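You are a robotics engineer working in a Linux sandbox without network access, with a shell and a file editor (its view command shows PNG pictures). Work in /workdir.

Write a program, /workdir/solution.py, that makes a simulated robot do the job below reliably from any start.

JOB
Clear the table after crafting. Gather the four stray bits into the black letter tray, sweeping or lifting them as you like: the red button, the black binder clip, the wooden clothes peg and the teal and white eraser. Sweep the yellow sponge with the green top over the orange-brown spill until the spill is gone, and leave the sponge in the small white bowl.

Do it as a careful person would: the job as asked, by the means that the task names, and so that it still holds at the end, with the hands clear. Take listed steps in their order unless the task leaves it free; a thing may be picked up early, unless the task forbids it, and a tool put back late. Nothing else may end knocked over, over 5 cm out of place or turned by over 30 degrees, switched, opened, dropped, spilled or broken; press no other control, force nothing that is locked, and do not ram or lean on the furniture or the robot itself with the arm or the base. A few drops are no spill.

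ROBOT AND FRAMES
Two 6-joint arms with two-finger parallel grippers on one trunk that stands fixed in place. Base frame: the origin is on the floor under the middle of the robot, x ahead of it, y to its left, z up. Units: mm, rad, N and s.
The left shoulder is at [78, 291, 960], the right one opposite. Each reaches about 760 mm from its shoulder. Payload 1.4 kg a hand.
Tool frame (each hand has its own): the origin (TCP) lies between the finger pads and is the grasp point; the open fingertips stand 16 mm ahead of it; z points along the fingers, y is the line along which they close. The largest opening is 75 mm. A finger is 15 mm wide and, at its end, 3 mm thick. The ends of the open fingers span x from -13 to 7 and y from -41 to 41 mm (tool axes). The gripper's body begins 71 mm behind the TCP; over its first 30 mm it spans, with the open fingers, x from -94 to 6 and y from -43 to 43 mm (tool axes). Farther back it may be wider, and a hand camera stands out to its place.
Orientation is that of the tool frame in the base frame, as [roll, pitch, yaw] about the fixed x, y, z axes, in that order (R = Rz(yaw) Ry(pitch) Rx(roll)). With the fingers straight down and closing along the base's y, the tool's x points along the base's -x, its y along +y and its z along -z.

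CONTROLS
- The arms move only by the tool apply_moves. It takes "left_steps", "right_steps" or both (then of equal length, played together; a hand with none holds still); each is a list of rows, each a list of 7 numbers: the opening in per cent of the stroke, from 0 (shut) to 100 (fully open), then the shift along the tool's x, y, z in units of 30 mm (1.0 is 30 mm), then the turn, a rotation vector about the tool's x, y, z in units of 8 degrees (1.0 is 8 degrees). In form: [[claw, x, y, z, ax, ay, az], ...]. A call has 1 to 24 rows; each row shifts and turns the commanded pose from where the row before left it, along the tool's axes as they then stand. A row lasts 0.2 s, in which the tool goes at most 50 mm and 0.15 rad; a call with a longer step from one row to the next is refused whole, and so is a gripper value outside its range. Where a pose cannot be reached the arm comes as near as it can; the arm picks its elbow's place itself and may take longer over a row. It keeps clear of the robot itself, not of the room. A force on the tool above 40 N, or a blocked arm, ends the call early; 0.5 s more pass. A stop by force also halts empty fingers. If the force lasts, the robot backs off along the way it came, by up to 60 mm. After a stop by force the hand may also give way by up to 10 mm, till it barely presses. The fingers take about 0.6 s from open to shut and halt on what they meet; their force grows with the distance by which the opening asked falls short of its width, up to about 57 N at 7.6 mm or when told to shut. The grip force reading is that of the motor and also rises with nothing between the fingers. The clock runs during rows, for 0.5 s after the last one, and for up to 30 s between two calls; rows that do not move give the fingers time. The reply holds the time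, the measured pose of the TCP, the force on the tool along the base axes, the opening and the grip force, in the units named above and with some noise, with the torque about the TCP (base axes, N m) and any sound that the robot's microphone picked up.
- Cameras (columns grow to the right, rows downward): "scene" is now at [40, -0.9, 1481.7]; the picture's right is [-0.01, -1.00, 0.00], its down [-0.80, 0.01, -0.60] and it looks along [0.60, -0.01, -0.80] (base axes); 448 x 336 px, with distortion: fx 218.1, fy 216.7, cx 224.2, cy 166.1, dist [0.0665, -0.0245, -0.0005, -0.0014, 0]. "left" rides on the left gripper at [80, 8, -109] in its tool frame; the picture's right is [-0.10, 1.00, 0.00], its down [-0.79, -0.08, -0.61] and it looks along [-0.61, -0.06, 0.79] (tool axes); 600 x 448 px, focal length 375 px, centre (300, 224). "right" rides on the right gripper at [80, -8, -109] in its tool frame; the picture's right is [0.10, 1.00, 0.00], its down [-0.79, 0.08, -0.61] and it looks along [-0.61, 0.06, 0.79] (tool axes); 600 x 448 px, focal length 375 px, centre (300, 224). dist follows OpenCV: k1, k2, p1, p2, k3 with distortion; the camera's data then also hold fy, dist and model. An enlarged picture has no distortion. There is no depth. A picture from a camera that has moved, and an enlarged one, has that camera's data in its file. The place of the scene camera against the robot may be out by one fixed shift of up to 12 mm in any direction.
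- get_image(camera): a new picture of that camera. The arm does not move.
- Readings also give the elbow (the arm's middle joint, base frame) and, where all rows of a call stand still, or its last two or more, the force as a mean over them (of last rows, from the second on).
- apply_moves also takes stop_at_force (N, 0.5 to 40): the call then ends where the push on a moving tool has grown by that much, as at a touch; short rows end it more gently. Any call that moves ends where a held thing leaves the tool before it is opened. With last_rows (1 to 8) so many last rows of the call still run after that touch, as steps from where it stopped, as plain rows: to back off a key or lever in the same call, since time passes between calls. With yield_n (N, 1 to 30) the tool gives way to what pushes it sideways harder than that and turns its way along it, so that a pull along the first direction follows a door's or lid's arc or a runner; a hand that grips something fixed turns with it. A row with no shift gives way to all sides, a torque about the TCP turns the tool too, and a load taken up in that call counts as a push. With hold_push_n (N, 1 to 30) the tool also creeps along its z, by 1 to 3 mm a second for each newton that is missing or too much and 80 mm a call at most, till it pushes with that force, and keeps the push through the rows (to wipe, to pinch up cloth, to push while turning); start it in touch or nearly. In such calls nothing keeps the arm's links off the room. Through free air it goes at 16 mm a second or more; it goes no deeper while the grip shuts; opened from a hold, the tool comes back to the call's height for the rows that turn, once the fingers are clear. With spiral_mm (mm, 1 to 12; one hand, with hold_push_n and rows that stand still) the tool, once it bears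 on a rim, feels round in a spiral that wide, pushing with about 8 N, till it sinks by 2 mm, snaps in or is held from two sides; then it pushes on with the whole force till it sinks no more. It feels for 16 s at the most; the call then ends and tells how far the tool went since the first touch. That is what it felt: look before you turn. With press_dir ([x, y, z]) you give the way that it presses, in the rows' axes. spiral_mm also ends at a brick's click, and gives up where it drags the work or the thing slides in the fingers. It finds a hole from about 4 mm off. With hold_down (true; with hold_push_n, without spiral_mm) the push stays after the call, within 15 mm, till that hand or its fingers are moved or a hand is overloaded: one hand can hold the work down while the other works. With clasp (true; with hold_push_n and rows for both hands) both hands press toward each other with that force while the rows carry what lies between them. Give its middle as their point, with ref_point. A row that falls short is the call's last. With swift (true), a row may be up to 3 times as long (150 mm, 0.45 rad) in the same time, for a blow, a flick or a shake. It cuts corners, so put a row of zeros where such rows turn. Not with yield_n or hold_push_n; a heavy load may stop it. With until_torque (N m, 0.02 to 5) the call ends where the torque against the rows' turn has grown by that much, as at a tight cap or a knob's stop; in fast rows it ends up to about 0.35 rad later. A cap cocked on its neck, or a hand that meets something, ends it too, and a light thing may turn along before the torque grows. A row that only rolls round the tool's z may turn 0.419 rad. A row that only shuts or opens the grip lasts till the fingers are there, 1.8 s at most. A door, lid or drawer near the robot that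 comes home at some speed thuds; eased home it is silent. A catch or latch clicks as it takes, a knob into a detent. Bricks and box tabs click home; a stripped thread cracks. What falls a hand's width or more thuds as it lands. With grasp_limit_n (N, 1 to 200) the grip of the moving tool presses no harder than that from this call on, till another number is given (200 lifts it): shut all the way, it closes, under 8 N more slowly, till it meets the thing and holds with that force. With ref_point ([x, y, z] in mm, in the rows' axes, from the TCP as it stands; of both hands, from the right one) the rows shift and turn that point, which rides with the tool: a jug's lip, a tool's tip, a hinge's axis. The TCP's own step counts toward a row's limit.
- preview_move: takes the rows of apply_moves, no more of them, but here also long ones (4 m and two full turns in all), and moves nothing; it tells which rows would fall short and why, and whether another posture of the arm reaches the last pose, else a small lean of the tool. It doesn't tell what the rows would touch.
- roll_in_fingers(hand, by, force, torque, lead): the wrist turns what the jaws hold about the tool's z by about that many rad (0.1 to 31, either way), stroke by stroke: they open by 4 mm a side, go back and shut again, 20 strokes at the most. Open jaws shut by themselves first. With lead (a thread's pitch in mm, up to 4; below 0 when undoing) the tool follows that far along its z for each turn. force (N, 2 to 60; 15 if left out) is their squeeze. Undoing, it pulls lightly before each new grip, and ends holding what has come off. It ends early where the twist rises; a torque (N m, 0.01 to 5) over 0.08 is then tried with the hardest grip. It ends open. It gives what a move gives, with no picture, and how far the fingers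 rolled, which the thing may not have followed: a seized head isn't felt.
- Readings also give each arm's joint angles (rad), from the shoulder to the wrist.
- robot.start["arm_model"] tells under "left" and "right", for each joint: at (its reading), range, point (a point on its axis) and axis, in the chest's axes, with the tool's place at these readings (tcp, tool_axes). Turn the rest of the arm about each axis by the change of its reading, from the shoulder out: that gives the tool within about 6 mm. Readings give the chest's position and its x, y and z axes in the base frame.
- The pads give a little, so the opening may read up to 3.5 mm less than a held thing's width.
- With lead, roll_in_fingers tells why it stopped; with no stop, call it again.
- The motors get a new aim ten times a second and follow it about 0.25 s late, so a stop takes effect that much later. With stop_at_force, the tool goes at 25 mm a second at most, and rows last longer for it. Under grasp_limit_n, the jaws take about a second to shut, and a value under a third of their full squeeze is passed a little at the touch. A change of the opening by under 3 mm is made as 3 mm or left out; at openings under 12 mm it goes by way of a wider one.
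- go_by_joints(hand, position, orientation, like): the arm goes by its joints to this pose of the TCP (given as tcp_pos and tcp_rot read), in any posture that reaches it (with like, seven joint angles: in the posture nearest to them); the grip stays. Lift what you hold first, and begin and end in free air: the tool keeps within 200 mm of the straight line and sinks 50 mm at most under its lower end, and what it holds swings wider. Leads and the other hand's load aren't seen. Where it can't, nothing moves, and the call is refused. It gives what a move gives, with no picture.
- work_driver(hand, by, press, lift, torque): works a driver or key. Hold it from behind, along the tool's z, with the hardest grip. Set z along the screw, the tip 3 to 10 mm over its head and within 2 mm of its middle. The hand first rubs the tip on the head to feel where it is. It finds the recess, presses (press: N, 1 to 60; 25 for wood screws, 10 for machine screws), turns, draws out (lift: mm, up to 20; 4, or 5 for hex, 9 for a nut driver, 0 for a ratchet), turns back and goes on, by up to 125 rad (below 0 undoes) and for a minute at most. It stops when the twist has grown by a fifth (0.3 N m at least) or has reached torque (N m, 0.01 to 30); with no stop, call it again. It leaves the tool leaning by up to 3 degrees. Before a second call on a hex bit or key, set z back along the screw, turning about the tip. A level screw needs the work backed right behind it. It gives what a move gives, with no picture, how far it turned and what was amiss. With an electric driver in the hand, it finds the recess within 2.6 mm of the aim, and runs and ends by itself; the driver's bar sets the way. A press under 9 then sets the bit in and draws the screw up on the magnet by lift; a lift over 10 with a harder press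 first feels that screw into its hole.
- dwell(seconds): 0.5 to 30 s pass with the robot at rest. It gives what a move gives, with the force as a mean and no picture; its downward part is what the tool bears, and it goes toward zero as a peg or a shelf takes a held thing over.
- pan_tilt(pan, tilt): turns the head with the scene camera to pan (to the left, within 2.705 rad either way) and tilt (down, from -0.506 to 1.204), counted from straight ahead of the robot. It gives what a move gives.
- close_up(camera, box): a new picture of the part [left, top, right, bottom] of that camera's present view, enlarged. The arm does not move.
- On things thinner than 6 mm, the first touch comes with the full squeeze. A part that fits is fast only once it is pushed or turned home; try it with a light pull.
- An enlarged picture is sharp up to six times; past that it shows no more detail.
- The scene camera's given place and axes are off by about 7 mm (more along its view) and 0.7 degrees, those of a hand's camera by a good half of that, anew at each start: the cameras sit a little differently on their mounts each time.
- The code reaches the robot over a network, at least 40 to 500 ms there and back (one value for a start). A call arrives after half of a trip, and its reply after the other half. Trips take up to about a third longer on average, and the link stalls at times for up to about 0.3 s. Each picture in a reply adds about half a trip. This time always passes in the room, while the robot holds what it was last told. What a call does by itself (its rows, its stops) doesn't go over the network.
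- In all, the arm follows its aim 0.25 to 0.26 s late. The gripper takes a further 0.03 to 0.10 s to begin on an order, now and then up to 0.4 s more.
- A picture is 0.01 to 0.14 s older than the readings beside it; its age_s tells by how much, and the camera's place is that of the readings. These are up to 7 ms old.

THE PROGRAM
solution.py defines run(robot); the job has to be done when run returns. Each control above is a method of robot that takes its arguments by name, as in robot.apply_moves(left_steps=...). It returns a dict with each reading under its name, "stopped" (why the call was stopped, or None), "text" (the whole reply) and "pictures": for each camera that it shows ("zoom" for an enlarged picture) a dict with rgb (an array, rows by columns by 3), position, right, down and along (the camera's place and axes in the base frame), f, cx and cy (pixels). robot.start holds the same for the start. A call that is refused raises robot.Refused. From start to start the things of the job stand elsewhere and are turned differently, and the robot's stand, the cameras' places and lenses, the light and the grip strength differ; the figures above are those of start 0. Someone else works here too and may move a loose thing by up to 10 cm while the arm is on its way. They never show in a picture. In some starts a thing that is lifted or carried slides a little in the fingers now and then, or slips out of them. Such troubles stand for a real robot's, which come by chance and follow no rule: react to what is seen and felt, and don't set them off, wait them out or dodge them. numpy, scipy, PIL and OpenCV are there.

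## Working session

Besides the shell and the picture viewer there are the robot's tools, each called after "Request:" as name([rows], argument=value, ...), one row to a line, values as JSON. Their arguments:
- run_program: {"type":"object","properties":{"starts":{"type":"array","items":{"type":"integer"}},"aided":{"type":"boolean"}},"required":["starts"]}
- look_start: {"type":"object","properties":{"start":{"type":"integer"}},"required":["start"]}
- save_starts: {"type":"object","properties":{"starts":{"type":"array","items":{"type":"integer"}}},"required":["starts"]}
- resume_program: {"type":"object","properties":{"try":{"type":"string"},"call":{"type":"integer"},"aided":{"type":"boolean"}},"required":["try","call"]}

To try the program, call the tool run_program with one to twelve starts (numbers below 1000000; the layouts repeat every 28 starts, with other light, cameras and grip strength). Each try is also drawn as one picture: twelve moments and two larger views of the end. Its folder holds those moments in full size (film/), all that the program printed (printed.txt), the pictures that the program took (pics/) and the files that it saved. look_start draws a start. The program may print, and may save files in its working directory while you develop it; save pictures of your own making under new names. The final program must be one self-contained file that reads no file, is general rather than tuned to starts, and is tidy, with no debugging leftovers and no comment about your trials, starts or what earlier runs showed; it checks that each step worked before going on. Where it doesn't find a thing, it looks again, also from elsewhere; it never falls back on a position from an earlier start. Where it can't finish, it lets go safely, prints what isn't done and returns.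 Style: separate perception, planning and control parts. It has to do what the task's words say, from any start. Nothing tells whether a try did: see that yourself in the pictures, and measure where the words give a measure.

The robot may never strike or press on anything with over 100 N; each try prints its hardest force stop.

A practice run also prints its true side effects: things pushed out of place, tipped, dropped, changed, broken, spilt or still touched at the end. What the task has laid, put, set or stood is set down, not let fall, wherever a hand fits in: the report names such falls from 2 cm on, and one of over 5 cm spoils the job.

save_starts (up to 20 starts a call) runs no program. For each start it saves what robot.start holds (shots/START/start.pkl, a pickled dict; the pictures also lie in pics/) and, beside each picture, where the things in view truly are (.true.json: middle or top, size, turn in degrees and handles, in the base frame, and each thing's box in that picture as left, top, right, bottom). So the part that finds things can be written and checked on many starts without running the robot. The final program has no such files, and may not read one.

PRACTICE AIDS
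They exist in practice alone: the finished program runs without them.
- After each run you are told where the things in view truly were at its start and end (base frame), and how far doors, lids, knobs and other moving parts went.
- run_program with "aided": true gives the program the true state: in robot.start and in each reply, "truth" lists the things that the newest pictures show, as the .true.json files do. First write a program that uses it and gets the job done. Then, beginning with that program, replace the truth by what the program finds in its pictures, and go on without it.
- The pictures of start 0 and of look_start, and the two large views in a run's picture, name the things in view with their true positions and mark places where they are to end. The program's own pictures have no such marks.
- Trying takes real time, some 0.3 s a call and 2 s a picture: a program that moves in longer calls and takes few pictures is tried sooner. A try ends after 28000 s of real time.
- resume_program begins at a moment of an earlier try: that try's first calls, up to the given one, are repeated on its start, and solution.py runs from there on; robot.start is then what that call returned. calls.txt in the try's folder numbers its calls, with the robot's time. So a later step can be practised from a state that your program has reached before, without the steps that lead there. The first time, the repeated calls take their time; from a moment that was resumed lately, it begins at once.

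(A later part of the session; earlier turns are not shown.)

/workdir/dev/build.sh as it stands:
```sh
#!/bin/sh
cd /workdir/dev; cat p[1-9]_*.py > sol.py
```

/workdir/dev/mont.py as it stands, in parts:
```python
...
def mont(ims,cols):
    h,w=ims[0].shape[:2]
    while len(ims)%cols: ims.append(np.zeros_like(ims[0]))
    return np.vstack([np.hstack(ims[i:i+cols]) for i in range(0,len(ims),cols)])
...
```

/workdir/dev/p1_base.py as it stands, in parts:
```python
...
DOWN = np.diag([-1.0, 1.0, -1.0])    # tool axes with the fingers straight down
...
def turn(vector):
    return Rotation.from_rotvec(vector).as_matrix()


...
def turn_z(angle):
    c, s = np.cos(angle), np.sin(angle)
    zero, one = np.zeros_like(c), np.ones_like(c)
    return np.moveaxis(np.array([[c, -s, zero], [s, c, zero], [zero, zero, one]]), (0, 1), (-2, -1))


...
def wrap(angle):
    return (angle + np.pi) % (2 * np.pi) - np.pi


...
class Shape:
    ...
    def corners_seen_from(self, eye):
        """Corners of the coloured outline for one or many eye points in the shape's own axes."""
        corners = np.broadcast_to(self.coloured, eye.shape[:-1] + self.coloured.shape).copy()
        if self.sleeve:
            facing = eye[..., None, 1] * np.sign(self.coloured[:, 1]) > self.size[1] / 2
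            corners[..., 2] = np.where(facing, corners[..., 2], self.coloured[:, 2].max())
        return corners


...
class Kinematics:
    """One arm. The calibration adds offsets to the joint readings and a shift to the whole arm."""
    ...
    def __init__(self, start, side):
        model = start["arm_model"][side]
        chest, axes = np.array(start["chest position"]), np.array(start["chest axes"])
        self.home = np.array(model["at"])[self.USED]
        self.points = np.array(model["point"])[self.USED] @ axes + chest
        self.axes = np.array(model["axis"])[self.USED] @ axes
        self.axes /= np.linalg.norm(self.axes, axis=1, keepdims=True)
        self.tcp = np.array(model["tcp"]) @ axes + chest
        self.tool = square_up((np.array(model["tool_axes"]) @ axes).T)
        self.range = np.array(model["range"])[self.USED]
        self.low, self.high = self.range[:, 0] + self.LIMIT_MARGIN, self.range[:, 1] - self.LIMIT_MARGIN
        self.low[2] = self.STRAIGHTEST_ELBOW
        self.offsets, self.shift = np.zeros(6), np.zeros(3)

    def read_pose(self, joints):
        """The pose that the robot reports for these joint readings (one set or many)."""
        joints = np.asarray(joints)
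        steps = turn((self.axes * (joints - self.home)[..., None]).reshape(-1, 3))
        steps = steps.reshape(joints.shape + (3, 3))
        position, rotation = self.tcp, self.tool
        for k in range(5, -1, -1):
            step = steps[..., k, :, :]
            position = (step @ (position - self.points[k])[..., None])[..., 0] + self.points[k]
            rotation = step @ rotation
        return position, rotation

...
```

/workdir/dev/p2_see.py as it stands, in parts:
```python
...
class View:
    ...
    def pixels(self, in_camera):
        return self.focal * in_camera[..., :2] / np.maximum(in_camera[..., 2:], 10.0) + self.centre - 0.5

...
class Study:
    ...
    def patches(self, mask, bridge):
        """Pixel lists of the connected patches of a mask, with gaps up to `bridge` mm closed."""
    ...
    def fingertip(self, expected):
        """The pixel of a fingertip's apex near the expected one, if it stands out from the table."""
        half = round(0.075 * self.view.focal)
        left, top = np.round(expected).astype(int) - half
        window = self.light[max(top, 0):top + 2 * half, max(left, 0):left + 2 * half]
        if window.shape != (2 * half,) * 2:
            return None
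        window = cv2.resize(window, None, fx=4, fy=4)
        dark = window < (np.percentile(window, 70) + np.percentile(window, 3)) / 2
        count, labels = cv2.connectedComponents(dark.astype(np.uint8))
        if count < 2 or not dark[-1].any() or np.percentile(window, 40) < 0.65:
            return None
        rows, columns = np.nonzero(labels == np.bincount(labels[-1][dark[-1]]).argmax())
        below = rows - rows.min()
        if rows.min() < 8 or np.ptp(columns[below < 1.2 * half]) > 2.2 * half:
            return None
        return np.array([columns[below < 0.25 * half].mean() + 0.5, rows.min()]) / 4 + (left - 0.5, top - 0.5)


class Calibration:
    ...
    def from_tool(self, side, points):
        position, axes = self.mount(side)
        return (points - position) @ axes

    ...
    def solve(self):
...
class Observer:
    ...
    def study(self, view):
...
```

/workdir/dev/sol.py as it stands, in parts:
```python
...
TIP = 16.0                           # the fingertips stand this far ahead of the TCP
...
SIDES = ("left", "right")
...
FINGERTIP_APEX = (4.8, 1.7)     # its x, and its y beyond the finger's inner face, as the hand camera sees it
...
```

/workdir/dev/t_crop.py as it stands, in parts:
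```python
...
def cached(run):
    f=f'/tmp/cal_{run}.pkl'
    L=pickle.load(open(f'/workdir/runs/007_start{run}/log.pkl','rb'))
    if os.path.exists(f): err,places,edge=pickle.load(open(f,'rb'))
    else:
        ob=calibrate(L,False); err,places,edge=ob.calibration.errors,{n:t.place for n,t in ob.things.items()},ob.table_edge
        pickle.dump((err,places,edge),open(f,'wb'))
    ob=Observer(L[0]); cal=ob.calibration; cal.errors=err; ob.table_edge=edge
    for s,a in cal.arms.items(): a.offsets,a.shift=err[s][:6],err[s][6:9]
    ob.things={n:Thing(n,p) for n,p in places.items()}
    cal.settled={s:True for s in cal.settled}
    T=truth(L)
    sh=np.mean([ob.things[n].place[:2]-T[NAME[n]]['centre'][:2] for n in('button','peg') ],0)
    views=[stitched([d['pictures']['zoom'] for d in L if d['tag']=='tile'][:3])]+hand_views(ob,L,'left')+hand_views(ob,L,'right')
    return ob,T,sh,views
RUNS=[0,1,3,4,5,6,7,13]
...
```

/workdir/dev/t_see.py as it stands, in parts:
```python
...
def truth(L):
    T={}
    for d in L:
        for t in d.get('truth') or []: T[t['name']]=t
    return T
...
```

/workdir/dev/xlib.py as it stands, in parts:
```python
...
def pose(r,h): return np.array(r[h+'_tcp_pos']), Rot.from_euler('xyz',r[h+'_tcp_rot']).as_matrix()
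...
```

View /workdir/dev/v.png

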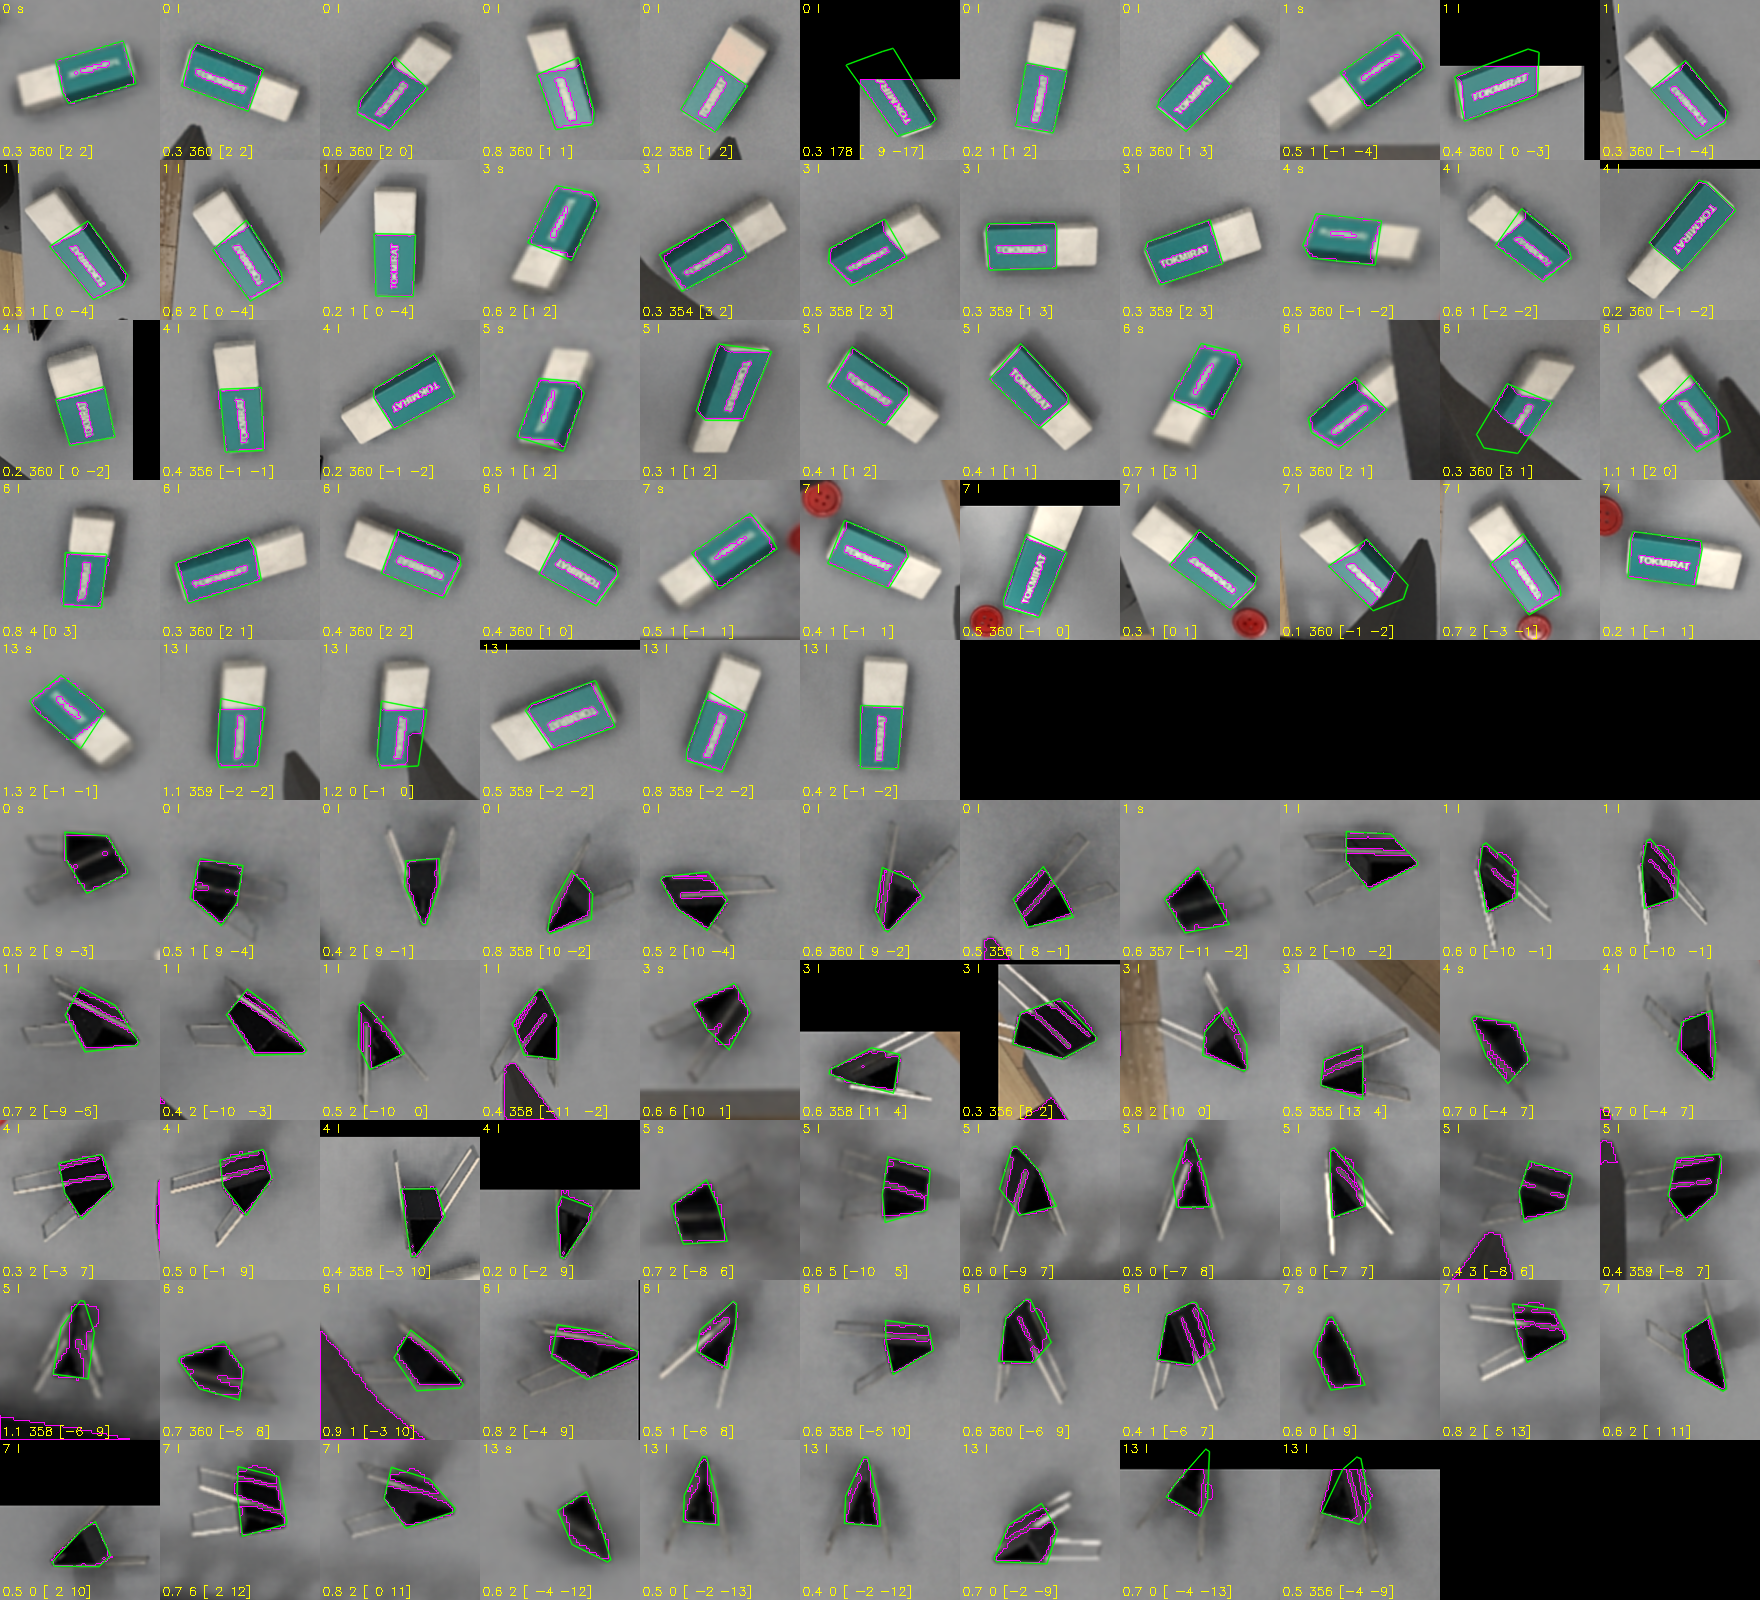

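```bash
cd /workdir/dev && python - <<'E'
from t_see import *
import scipy; print(scipy.__version__, np.__version__, cv2.__version__)
L=pickle.load(open('/workdir/runs/007_start0/log.pkl','rb'))
for s in SIDES:
    k=Kinematics(L[0],s); print(k.points,k.axes.round(2).tolist(),k.tcp,k.home.round(2).tolist(),k.range.round(2).tolist())
print({k:(v if k not in('pictures','arm_model','truth','text') else '..') for k,v in L[1].items()})
from t_crop import *
for run in RUNS:
    ob,T,sh,views=cached(run)
    out=[]
    for v in views:
        if v.source=='left': continue
        st=ob.study(v)
        for p in st.patches(st.classes['spill']&st.table&~st.blind,3):
            if len(p)<150: continue
            g=st.ground[p[:,1],p[:,0]]; c=np.median(st.relative[p[:,1],p[:,0]],0)
            if v.source=='scene' or g.mean(0)[0]<520 and -330<g.mean(0)[1]<-100: out.append(f"{v.source[0]}{g.mean(0)[:2].round().astype(int)}{np.ptp(g,axis=0)[:2].round().astype(int)}{(c*100).astype(int)}")
    if run in (0,3,7): print(run,' '.join(out))
    # fingertip statistics
    n={}
    for v in views[1:]:
        st=ob.study(v)
        for side in(-1,1):
            point=np.array([FINGERTIP_APEX[0], side*(v.gap/2+FINGERTIP_APEX[1]), TIP]); e=v.pixels(ob.calibration.from_tool(v.source,point))
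            px=st.fingertip(e); n.setdefault((v.source,side),[]).append(None if px is None else px-e)
    print(run,{k:(sum(x is not None for x in v),len(v),np.round(np.median([x for x in v if x is not None] or [[0,0]],0),1).tolist()) for k,v in n.items()})
E
```

```text
1.16.1 2.3.5 4.12.0
[[  60.3  300.   919.2]
 [  77.9  290.6  960.1]
 [ 122.6  266.7 1219.2]
 [ 342.4  149.3 1257.5]
 [ 377.7  130.5 1183.8]
 [ 343.   148.7 1148.2]] [[0.0, 0.0, -1.0], [0.47, 0.88, 0.0], [0.47, 0.88, 0.0], [0.47, 0.88, 0.0], [0.88, -0.47, 0.01], [-0.0, 0.01, 1.0]] [ 299.3  147.6 1017.1] [0.49, 0.19, 1.47, 1.48, 1.56, 0.49] [[-2.58, 3.02], [-1.54, 2.06], [0.03, 3.05], [-1.54, 1.54], [0.03, 3.11], [-2.06, 2.06]]
[[  60.1 -300.   919.2]
 [  75.2 -286.9  960.1]
 [ 110.9 -256.2 1219.9]
 [ 300.1  -93.5 1256.9]
 [ 330.4  -67.5 1183.2]
 [ 300.7  -93.3 1147.6]] [[0.0, 0.0, 1.0], [-0.65, 0.76, 0.0], [-0.65, 0.76, 0.0], [-0.65, 0.76, 0.0], [-0.76, -0.65, -0.01], [0.01, -0.0, -1.0]] [ 257.8  -93.4 1016.3] [0.71, 0.18, 1.48, 1.47, 1.58, 0.71] [[-2.58, 3.02], [-1.54, 2.06], [0.03, 3.05], [-1.54, 1.54], [0.03, 3.11], [-2.06, 2.06]]
{'stopped': None, 'text': '..', 'clock': 7.4, 'left_tcp_pos': [198.8, 525.1, 1015.6], 'left_tcp_rot': [-3.141, -0.009, -3.14], 'left_contact_force': [2.5, 2.9, 2.0], 'left_torque': [0.0, 0.05, 0.02], 'left_finger_gap': 74.9, 'left_grip_force': 0.0, 'left_joint angles': [-0.885, 0.079, 0.0, 1.602, 1.464, 1.578, -0.883], 'left_elbow': [85.9, 331.9, 1223.1], 'right_tcp_pos': [201.6, -558.6, 1014.5], 'right_tcp_rot': [-3.136, -0.009, 3.138], 'right_contact_force': [1.3, -1.1, 0.8], 'right_torque': [-0.03, 0.06, -0.03], 'right_finger_gap': 74.9, 'right_grip_force': 0.1, 'right_joint angles': [-0.944, 0.187, 0.0, 1.485, 1.471, 1.58, -0.939], 'right_elbow': [100.0, -356.0, 1218.8],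 'chest position': [0.2, 0.0, 960.1], 'chest axes': [[1.0, 0.0, 0.0], [0.0, 1.0, 0.0], [0.0, 0.0, 1.0]], 'head pan, tilt': [0.0, 1.002], 'pictures': '..', 'truth': '..', 'tag': 'scene', 'cam': 'scene'}
0 s[709 482][109 165][136 114  83] s[ 594 -407][112 111][157 146 137] s[574 182][74 52][96 84 65] s[ 445 -201][61 75][116  84  55] s[ 407 -337][ 63 114][77 67 34] s[380 278][23 25][109  37  35] r[ 456 -215][49 68][124  86  52] r[ 404 -322][56 38][90 78 43] r[ 447 -202][60 74][118  83  53] r[ 446 -202][60 73][123  86  55]
0 {('left', -1): (0, 8, [0.0, 0.0]), ('left', 1): (8, 8, [0.2, 0.0]), ('right', -1): (4, 6, [-0.1, 0.1]), ('right', 1): (4, 6, [0.2, -0.2])}
1 {('left', -1): (6, 8, [-0.6, -0.1]), ('left', 1): (8, 8, [0.4, -0.2]), ('right', -1): (5, 6, [-0.2, -0.1]), ('right', 1): (2, 6, [0.7, 0.0])}
3 s[765  83][52 55][104  28  74] s[710 485][119 166][138 116  84] s[586 142][78 37][90 76 58] s[485 146][25 24][85 37 35] s[ 440 -426][ 81 105][70 61 32] s[ 449 -197][61 75][116  82  54] s[ 335 -461][  6 264][58 54 50] r[ 337 -299][  8 285][92 78 62] r[ 440 -194][42 78][131  90  55] r[ 450 -198][61 74][120  83  52] r[ 337 -129][  9 101][104  88  69] r[ 449 -198][60 73][125  86  54]
3 {('left', -1): (3, 6, [-1.1, -0.2]), ('left', 1): (5, 6, [0.5, -0.4]), ('right', -1): (5, 6, [-0.0, 0.0]), ('right', 1): (2, 6, [-0.2, 0.2])}
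4 {('left', -1): (4, 6, [-1.9, 0.0]), ('left', 1): (5, 6, [1.1, -0.4]), ('right', -1): (5, 6, [-0.1, 0.1]), ('right', 1): (1, 6, [0.7, -0.5])}
5 {('left', -1): (2, 8, [-4.3, 0.3]), ('left', 1): (5, 8, [0.1, -0.2]), ('right', -1): (5, 6, [0.1, 0.2]), ('right', 1): (5, 6, [0.1, -0.0])}
6 {('left', -1): (4, 8, [-0.4, -0.1]), ('left', 1): (7, 8, [0.3, -0.1]), ('right', -1): (4, 6, [-0.3, -0.1]), ('right', 1): (3, 6, [-0.3, 0.0])}
7 s[731 528][ 68 149][137 114  82] s[511 363][37 77][107  93  71] s[ 492 -143][61 75][116  83  55] s[ 423 -343][ 63 116][78 68 35] s[443 220][23 23][88 33 32] r[ 493 -141][62 79][135  93  58] r[ 488 -142][60 74][118  83  53] r[ 487 -141][59 72][121  85  53]
7 {('left', -1): (3, 8, [-1.9, 0.2]), ('left', 1): (6, 8, [1.0, -0.4]), ('right', -1): (4, 6, [-0.3, -0.1]), ('right', 1): (3, 6, [0.2, -0.1])}
13 {('left', -1): (5, 6, [-0.4, -0.5]), ('left', 1): (6, 6, [0.6, 0.1]), ('right', -1): (5, 6, [0.1, -0.1]), ('right', 1): (4, 6, [-0.1, 0.1])}
```

```bash
cd /workdir/dev && cat > t_tip.py <<'E'
from t_crop import *
ims=[]
for run in [0,1,4,5,7]:
    ob,T,sh,views=cached(run)
    for v in views[1:7]+views[-3:]:
        st=ob.study(v)
        for side in(-1,1):
            point=np.array([FINGERTIP_APEX[0], side*(v.gap/2+FINGERTIP_APEX[1]), TIP]); e=v.pixels(ob.calibration.from_tool(v.source,point))
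            px=st.fingertip(e); k=2.5; M=np.c_[k*np.eye(2),np.array([50,30])-k*e]
            im=cv2.warpAffine(np.clip(st.relative[:,:,::-1]*200,0,255).astype(np.uint8),M,(100,100),flags=cv2.INTER_CUBIC)
            cv2.circle(im,(50,30),1,(0,255,255),-1)
            if px is not None: cv2.circle(im,tuple(np.round(k*px+M[:,2]).astype(int)),1,(0,0,255),-1)
            ims.append(im)
cv2.imwrite('v.png',mont(ims,18))
E
python t_tip.py
```

```text
(no output)
```

View /workdir/dev/v.png

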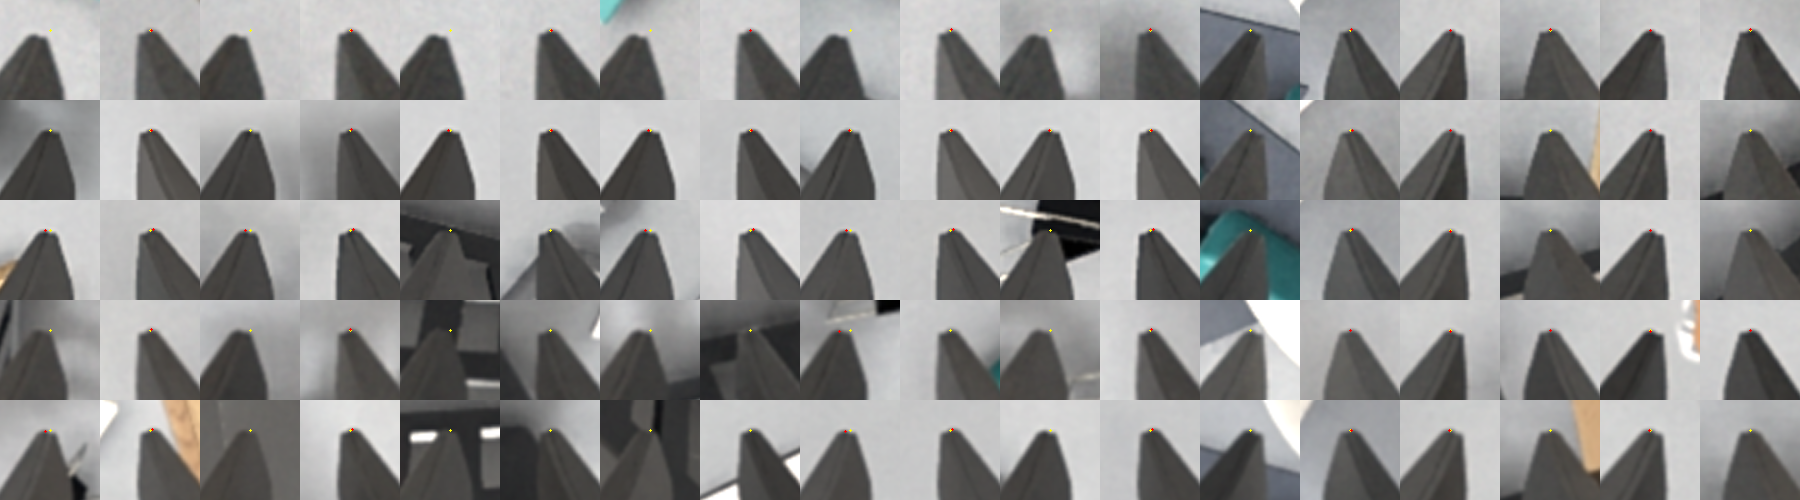

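```bash
cd /workdir/dev && python - <<'E'
s=open('p1_base.py').read()
s=s.replace('''facing = eye[..., None, 1] * np.sign(self.coloured[:, 1]) > self.size[1] / 2''',
'''facing = eye[..., None, 1] * np.sign(self.coloured[:, 1]) > self.size[1] / 2 + 0.08 * eye[..., 2:]''')
a=s.index('    def read_pose(self, joints):')
s=s[:a]+'''    def _steps(self, joints):
        return turn((self.axes * (joints - self.home)[..., None]).reshape(-1, 3)).reshape(joints.shape + (3, 3))

    def read_pose(self, joints):
        """The pose that the robot reports for these joint readings (one set or many)."""
        steps = self._steps(np.asarray(joints))
        position, rotation = self.tcp, self.tool
        for k in range(5, -1, -1):
            step = steps[..., k, :, :]
            position = (step @ (position - self.points[k])[..., None])[..., 0] + self.points[k]
            rotation = step @ rotation
        return position, rotation

    def true_pose(self, joints):
        position, rotation = self.read_pose(joints + self.offsets)
        return position + self.shift, rotation

    def skeleton(self, joints):
        """Where the six joints truly are."""
        steps, points = self._steps(joints + self.offsets), self.points.copy()
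        for k in range(4, -1, -1):
            points[k + 1:] = (points[k + 1:] - self.points[k]) @ steps[k].T + self.points[k]
        return points + self.shift

    def joints_of_reading(self, pose, near):
        return self._solve(self.read_pose, pose, np.asarray(near, float), -np.inf, np.inf)[0]

    def reach(self, pose):
        """Joint readings that bring the tool truly to a pose (one or many), and whether they exist."""
        azimuth = self.azimuth(pose[0])
        yaw = np.arctan2(-pose[1][..., 0, 1], pose[1][..., 1, 1])
        sense = np.sign(self.axes[0, 2])
        guess = np.stack(np.broadcast_arrays(sense * azimuth, 0.6, 1.4, 1.0, np.pi / 2,
                                             sense * wrap(azimuth - yaw)), axis=-1)
        return self._solve(self.true_pose, pose, guess, self.low, self.high)

    def azimuth(self, point):
        return np.arctan2(point[..., 1] - self.points[0, 1], point[..., 0] - self.points[0, 0])

    @staticmethod
    def _solve(forward, pose, joints, low, high):
        lever, nudge = 200.0, 1e-4
        wanted, wanted_axes = pose[0][..., None, :], pose[1][..., None, :, :]
        for _ in range(16):
            joints = np.clip(joints, low, high)
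            positions, axes = forward(joints[..., None, :] + np.r_[np.zeros((1, 6)), nudge * np.eye(6)])
            twists = np.cross(axes, wanted_axes, axis=-2).sum(axis=-1) / 2
            errors = np.concatenate([wanted - positions, lever * twists], axis=-1)
            misses = np.linalg.norm(errors[..., 0, :], axis=-1)
            if misses.max() < 0.02:
                break
            slopes = (errors[..., :1, :] - errors[..., 1:, :]) / nudge
            step = np.linalg.solve(slopes @ slopes.swapaxes(-1, -2) + 10 * np.eye(6),
                                   slopes @ errors[..., 0, :, None])[..., 0]
            joints = joints + step / np.maximum(1.0, np.abs(step).max(axis=-1, keepdims=True) / 0.5)
        return joints, misses < 0.3
'''
open('p1_base.py','w').write(s)
s=open('p2_see.py').read()
s=s.replace('''        dark = window < (np.percentile(window, 70) + np.percentile(window, 3)) / 2
''','''        background = window[:3 * half]
        dark = window < (np.median(background) + np.percentile(window, 10)) / 2
''').replace('''np.percentile(window, 40) < 0.65''','''np.percentile(background, 30) < 0.6''')
open('p2_see.py','w').write(s)
E
sh build.sh; rm /tmp/cal_*; python - <<'E'
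from t_crop import *
for run in RUNS:
    ob,T,sh,views=cached(run); n={}
    for v in views[1:]:
        st=ob.study(v)
        for side in(-1,1):
            point=np.array([FINGERTIP_APEX[0], side*(v.gap/2+FINGERTIP_APEX[1]), TIP]); e=v.pixels(ob.calibration.from_tool(v.source,point))
            px=st.fingertip(e); n.setdefault((v.source[0],side),[]).append(None if px is None else px-e)
    print(run,{k:(sum(x is not None for x in v),np.round(np.median([x for x in v if x is not None] or [[0,0]],0),1).tolist()) for k,v in n.items()},ob.calibration.errors['left'][9:12],ob.calibration.errors['right'][9:12])
k=ob.calibration.arms['left']; t=time.time()
P=np.random.rand(200,3)*[350,300,50]+[300,100,780]; R=turn_z(np.random.rand(200)*2-1)@DOWN
q,ok=k.reach((P,R)); print(ok.mean(),time.time()-t, k.reach((P[0],R[0])), k.skeleton(q[0]))
E
```

```text
0 {('l', -1): (0, [0.0, 0.0]), ('l', 1): (7, [0.3, -0.2]), ('r', -1): (4, [-0.1, 0.1]), ('r', 1): (4, [0.1, -0.3])} [-2.7  1.3  0.6] [ 0.2  1.  -2.6]
1 {('l', -1): (5, [-0.8, -0.1]), ('l', 1): (7, [0.5, -0.5]), ('r', -1): (5, [-0.1, 0.1]), ('r', 1): (1, [3.6, 0.6])} [ 5.3  2.3 -0.5] [2.  3.2 3.3]
3 {('l', -1): (4, [-0.7, -0.4]), ('l', 1): (4, [0.5, -0.6]), ('r', -1): (5, [-0.0, -0.1]), ('r', 1): (2, [-0.2, 0.2])} [-4.9  0.4 -2.5] [ 1.5  2.9 -1.2]
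4 {('l', -1): (4, [-1.9, 0.0]), ('l', 1): (5, [1.1, -0.4]), ('r', -1): (5, [-0.1, 0.2]), ('r', 1): (2, [13.1, -7.0])} [-0.8 -1.   0.9] [-5.1  2.6  1.3]
5 {('l', -1): (1, [-5.5, 0.6]), ('l', 1): (5, [0.0, -0.1]), ('r', -1): (5, [0.1, 0.2]), ('r', 1): (5, [0.0, -0.2])} [ 3.7  3.1 -0.9] [1.9 2.  0. ]
6 {('l', -1): (4, [-0.4, -0.2]), ('l', 1): (7, [0.3, -0.0]), ('r', -1): (4, [-0.2, -0.1]), ('r', 1): (3, [-0.2, 0.0])} [ 0.1 -0.6 -0.3] [-0.5  6.6 -3.3]
7 {('l', -1): (3, [-1.7, 0.3]), ('l', 1): (6, [1.4, -0.5]), ('r', -1): (4, [-0.3, -0.2]), ('r', 1): (2, [0.3, -0.0])} [ 7.  -0.7 -0.1] [-3.5  3.3  2.2]
13 {('l', -1): (5, [-0.4, -0.4]), ('l', 1): (6, [0.5, 0.2]), ('r', -1): (5, [0.1, -0.2]), ('r', 1): (4, [-0.2, 0.0])} [ 1.1 -1.3 -0.8] [-3.   1.8 -1.3]
0.62 0.02200484275817871 (array([-0. ,  1.4,  0.1,  1.6,  1.5, -0.4]), np.False_) [[  62.5  295.5  921.7]
 [  82.5  295.4  962.6]
 [ 343.2  293.  1004.3]
 [ 583.7  290.8 1080.2]
 [ 622.7  290.5 1005.9]
 [ 582.9  290.9  970.9]]
```

```bash
cd /workdir/dev && grep -h -A12 '"binder clip"' ../shots/0/*scene*.true.json ../shots/0/pics/*scene*.true.json 2>/dev/null | tr -d ' \n' | cut -c1-400; echo; python - <<'E'
import pickle
from t_see import truth
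L=pickle.load(open('/workdir/runs/007_start0/log.pkl','rb'))
for k,v in truth(L).items(): print(v)
E
cat ../runs/007_start0/printed.txt | tail -5; ls ../runs/007_start0
```

```text
{"time_s":0.0,"things":[{"name":"button","centre":[384.0,273.0,762.0],"size":[22.0,21.0,4.0],"yaw":-130.0,"tilt":0,"foot_top_z":[760.0,764.0],"box":[141,206,147,212]},{"name":"lettertray","centre":[490.0,0.0,792.0],"size":[220.0,300.0,65.0],"yaw":-90.0,"tilt":0,"foot_top_z":[760.0,825.0],"box":[188,142,256,219]},{"name":"binderclip","centre":[481.0,316.0,772.0],"size":[35.0,13.0,25.0],"yaw":-79.0,

{'name': 'button', 'centre': [384.0, 273.0, 762.0], 'size': [22.0, 21.0, 4.0], 'yaw': -130.0, 'tilt': 0, 'foot_top_z': [760.0, 764.0]}
{'name': 'letter tray', 'centre': [490.0, 0.0, 792.0], 'size': [220.0, 300.0, 65.0], 'yaw': -90.0, 'tilt': 0, 'foot_top_z': [760.0, 825.0]}
{'name': 'binder clip', 'centre': [481.0, 316.0, 772.0], 'size': [35.0, 13.0, 25.0], 'yaw': -79.0, 'tilt': 0, 'foot_top_z': [760.0, 785.0]}
{'name': 'clothes peg', 'centre': [576.0, 182.0, 765.0], 'size': [72.0, 8.0, 10.0], 'yaw': 148.0, 'tilt': 0, 'foot_top_z': [760.0, 770.0]}
{'name': 'eraser', 'centre': [448.0, 246.0, 766.0], 'size': [62.0, 22.0, 12.0], 'yaw': 110.0, 'tilt': 0, 'foot_top_z': [760.0, 772.0]}
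{'name': 'sponge', 'centre': [433.0, -357.0, 776.0], 'corners': [[483.0, -378.0, 763.0], [433.0, -303.0, 763.0], [383.0, -337.0, 763.0], [433.0, -411.0, 777.0]], 'top_z': 792.0}
{'name': 'small bowl', 'centre': [569.0, -405.0, 783.0], 'size': [110.0, 107.0, 46.0], 'yaw': 102.0, 'tilt': 0, 'foot_top_z': [760.0, 806.0]}
{'name': 'binder clip jaw', 'centre': [493.0, 312.0, 772.0], 'moves': 'turns', 'axis': [0.0, 0.0, 1.0], 'pivot': [488.0, 316.0, 772.0], 'now': -0.0, 'shut_open': [0.0, 40.0]}
{'name': 'clothes peg jaw', 'centre': [568.0, 177.0, 765.0], 'moves': 'turns', 'axis': [0.0, 0.0, 1.0], 'pivot': [576.0, 177.0, 765.0], 'now': -0.0, 'shut_open': [0.0, 22.0]}
{'name': 'white backing board', 'centre': [733.0, 268.0, 761.0], 'size': [127.0, 178.0, 3.0], 'yaw': -77.0, 'tilt': 0, 'foot_top_z': [760.0, 763.0]}
{'name': 'spent backing paper', 'centre': [762.0, 234.0, 763.0], 'corners': [[792.0, 240.0, 763.0], [734.0, 248.0, 763.0], [732.0, 222.0, 763.0], [790.0, 224.0, 763.0]], 'top_z': 763.0, 'own_corners': [[734.0, 248.0, 763.0], [732.0, 222.0, 763.0], [790.0, 224.0, 763.0], [792.0, 240.0, 763.0]], 'lies_open': 1.0}
{'name': 'bare wood plaque', 'centre': [710.0, 470.0, 766.0], 'size': [150.0, 100.0, 12.0], 'yaw': -87.0, 'tilt': 0, 'foot_top_z': [760.0, 772.0]}
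{'name': 'printout', 'centre': [801.0, 304.0, 763.0], 'corners': [[860.0, 229.0, 763.0], [857.0, 381.0, 761.0], [741.0, 379.0, 763.0], [744.0, 227.0, 763.0]], 'top_z': 763.0, 'own_corners': [[741.0, 379.0, 763.0], [744.0, 227.0, 763.0], [860.0, 229.0, 763.0], [857.0, 381.0, 761.0]], 'lies_open': 1.0}
{'name': 'burnisher', 'centre': [769.0, 78.0, 772.0], 'size': [120.0, 21.0, 10.0], 'yaw': -140.0, 'tilt': 3, 'foot_top_z': [764.0, 780.0]}
{'name': 'paint brush', 'centre': [815.0, 470.0, 767.0], 'size': [176.0, 41.0, 13.0], 'yaw': 88.0, 'tilt': 0, 'foot_top_z': [760.0, 773.0], 'handles': [[813.0, 418.0, 766.0]]}
{'name': 'old wood plaque', 'centre': [700.0, 665.0, 766.0], 'size': [150.0, 100.0, 12.0], 'yaw': -94.0, 'tilt': 0, 'foot_top_z': [760.0, 772.0]}
{'name': 'olive sprig transfer', 'centre': [790.0, 113.0, 767.0], 'corners': [[827.0, 114.0, 767.0], [828.0, 130.0, 767.0], [753.0, 102.0, 767.0], [754.0, 97.0, 767.0]], 'top_z': 767.0, 'own_corners': [[790.0, 126.0, 767.0], [754.0, 97.0, 767.0], [823.0, 111.0, 767.0], [828.0, 130.0, 767.0]], 'lies_open': 1.0}
{'name': 'framed sign', 'centre': [800.0, 0.0, 767.0], 'size': [305.0, 195.0, 14.0], 'yaw': -90.0, 'tilt': 0, 'foot_top_z': [760.0, 774.0]}
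{'name': 'glue gun switch', 'centre': [685.0, -440.0, 792.0], 'handles': [[685.0, -440.0, 794.0]], 'moves': 'slides', 'axis': [0.0, 1.0, 0.0], 'now': 0.0, 'shut_open': [0.0, 8.0]}
{'name': 'loaded glue stick', 'centre': [685.0, -473.0, 776.0], 'moves': 'slides', 'axis': [0.0, 1.0, 0.0], 'now': 0.0, 'shut_open': [0.0, 50.0]}
{'name': 'hot glue gun', 'centre': [720.0, -405.0, 775.0], 'size': [131.0, 103.0, 27.0], 'yaw': -90.0, 'tilt': 1, 'foot_top_z': [761.0, 789.0]}
{'name': 'glue gun trigger', 'centre': [720.0, -408.0, 775.0], 'handles': [[723.0, -405.0, 775.0]], 'moves': 'slides', 'axis': [0.0, -1.0, 0.0], 'now': -0.0, 'shut_open': [0.0, 12.0]}
{'name': 'silicone glue mat', 'centre': [725.0, -420.0, 761.0], 'size': [210.0, 150.0, 2.0], 'yaw': -88.0, 'tilt': 0, 'foot_top_z': [760.0, 762.0]}
{'name': 'large leaf transfer', 'centre': [836.0, -215.0, 760.0], 'corners': [[870.0, -217.0, 760.0], [819.0, -190.0, 760.0], [804.0, -215.0, 760.0], [851.0, -242.0, 760.0]], 'top_z': 760.0, 'own_corners': [[819.0, -190.0, 760.0], [804.0, -215.0, 760.0], [851.0, -242.0, 760.0], [870.0, -217.0, 760.0]], 'lies_open': 1.0}
{'name': 'large leaf backing paper', 'centre': [836.0, -215.0, 760.0], 'corners': [[870.0, -217.0, 760.0], [819.0, -190.0, 760.0], [804.0, -215.0, 760.0], [851.0, -242.0, 760.0]], 'top_z': 760.0, 'own_corners': [[819.0, -190.0, 760.0], [804.0, -215.0, 760.0], [851.0, -242.0, 760.0], [870.0, -217.0, 760.0]], 'lies_open': 1.0}
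{'name': 'wooden heart', 'centre': [872.0, -301.0, 762.0], 'size': [44.0, 40.0, 4.0], 'yaw': -70.0, 'tilt': 0, 'foot_top_z': [760.0, 764.0]}
{'name': 'wooden star', 'centre': [887.0, -365.0, 762.0], 'size': [46.0, 43.0, 4.0], 'yaw': -98.0, 'tilt': 0, 'foot_top_z': [760.0, 764.0]}
[ 0.56 -0.04  2.3  -0.69  0.56 -0.67]
[ 0.47  0.17  2.11 -0.71  0.47  0.9 ]
calls.txt
film
film.png
log.pkl
pics
printed.txt
solution.py
```

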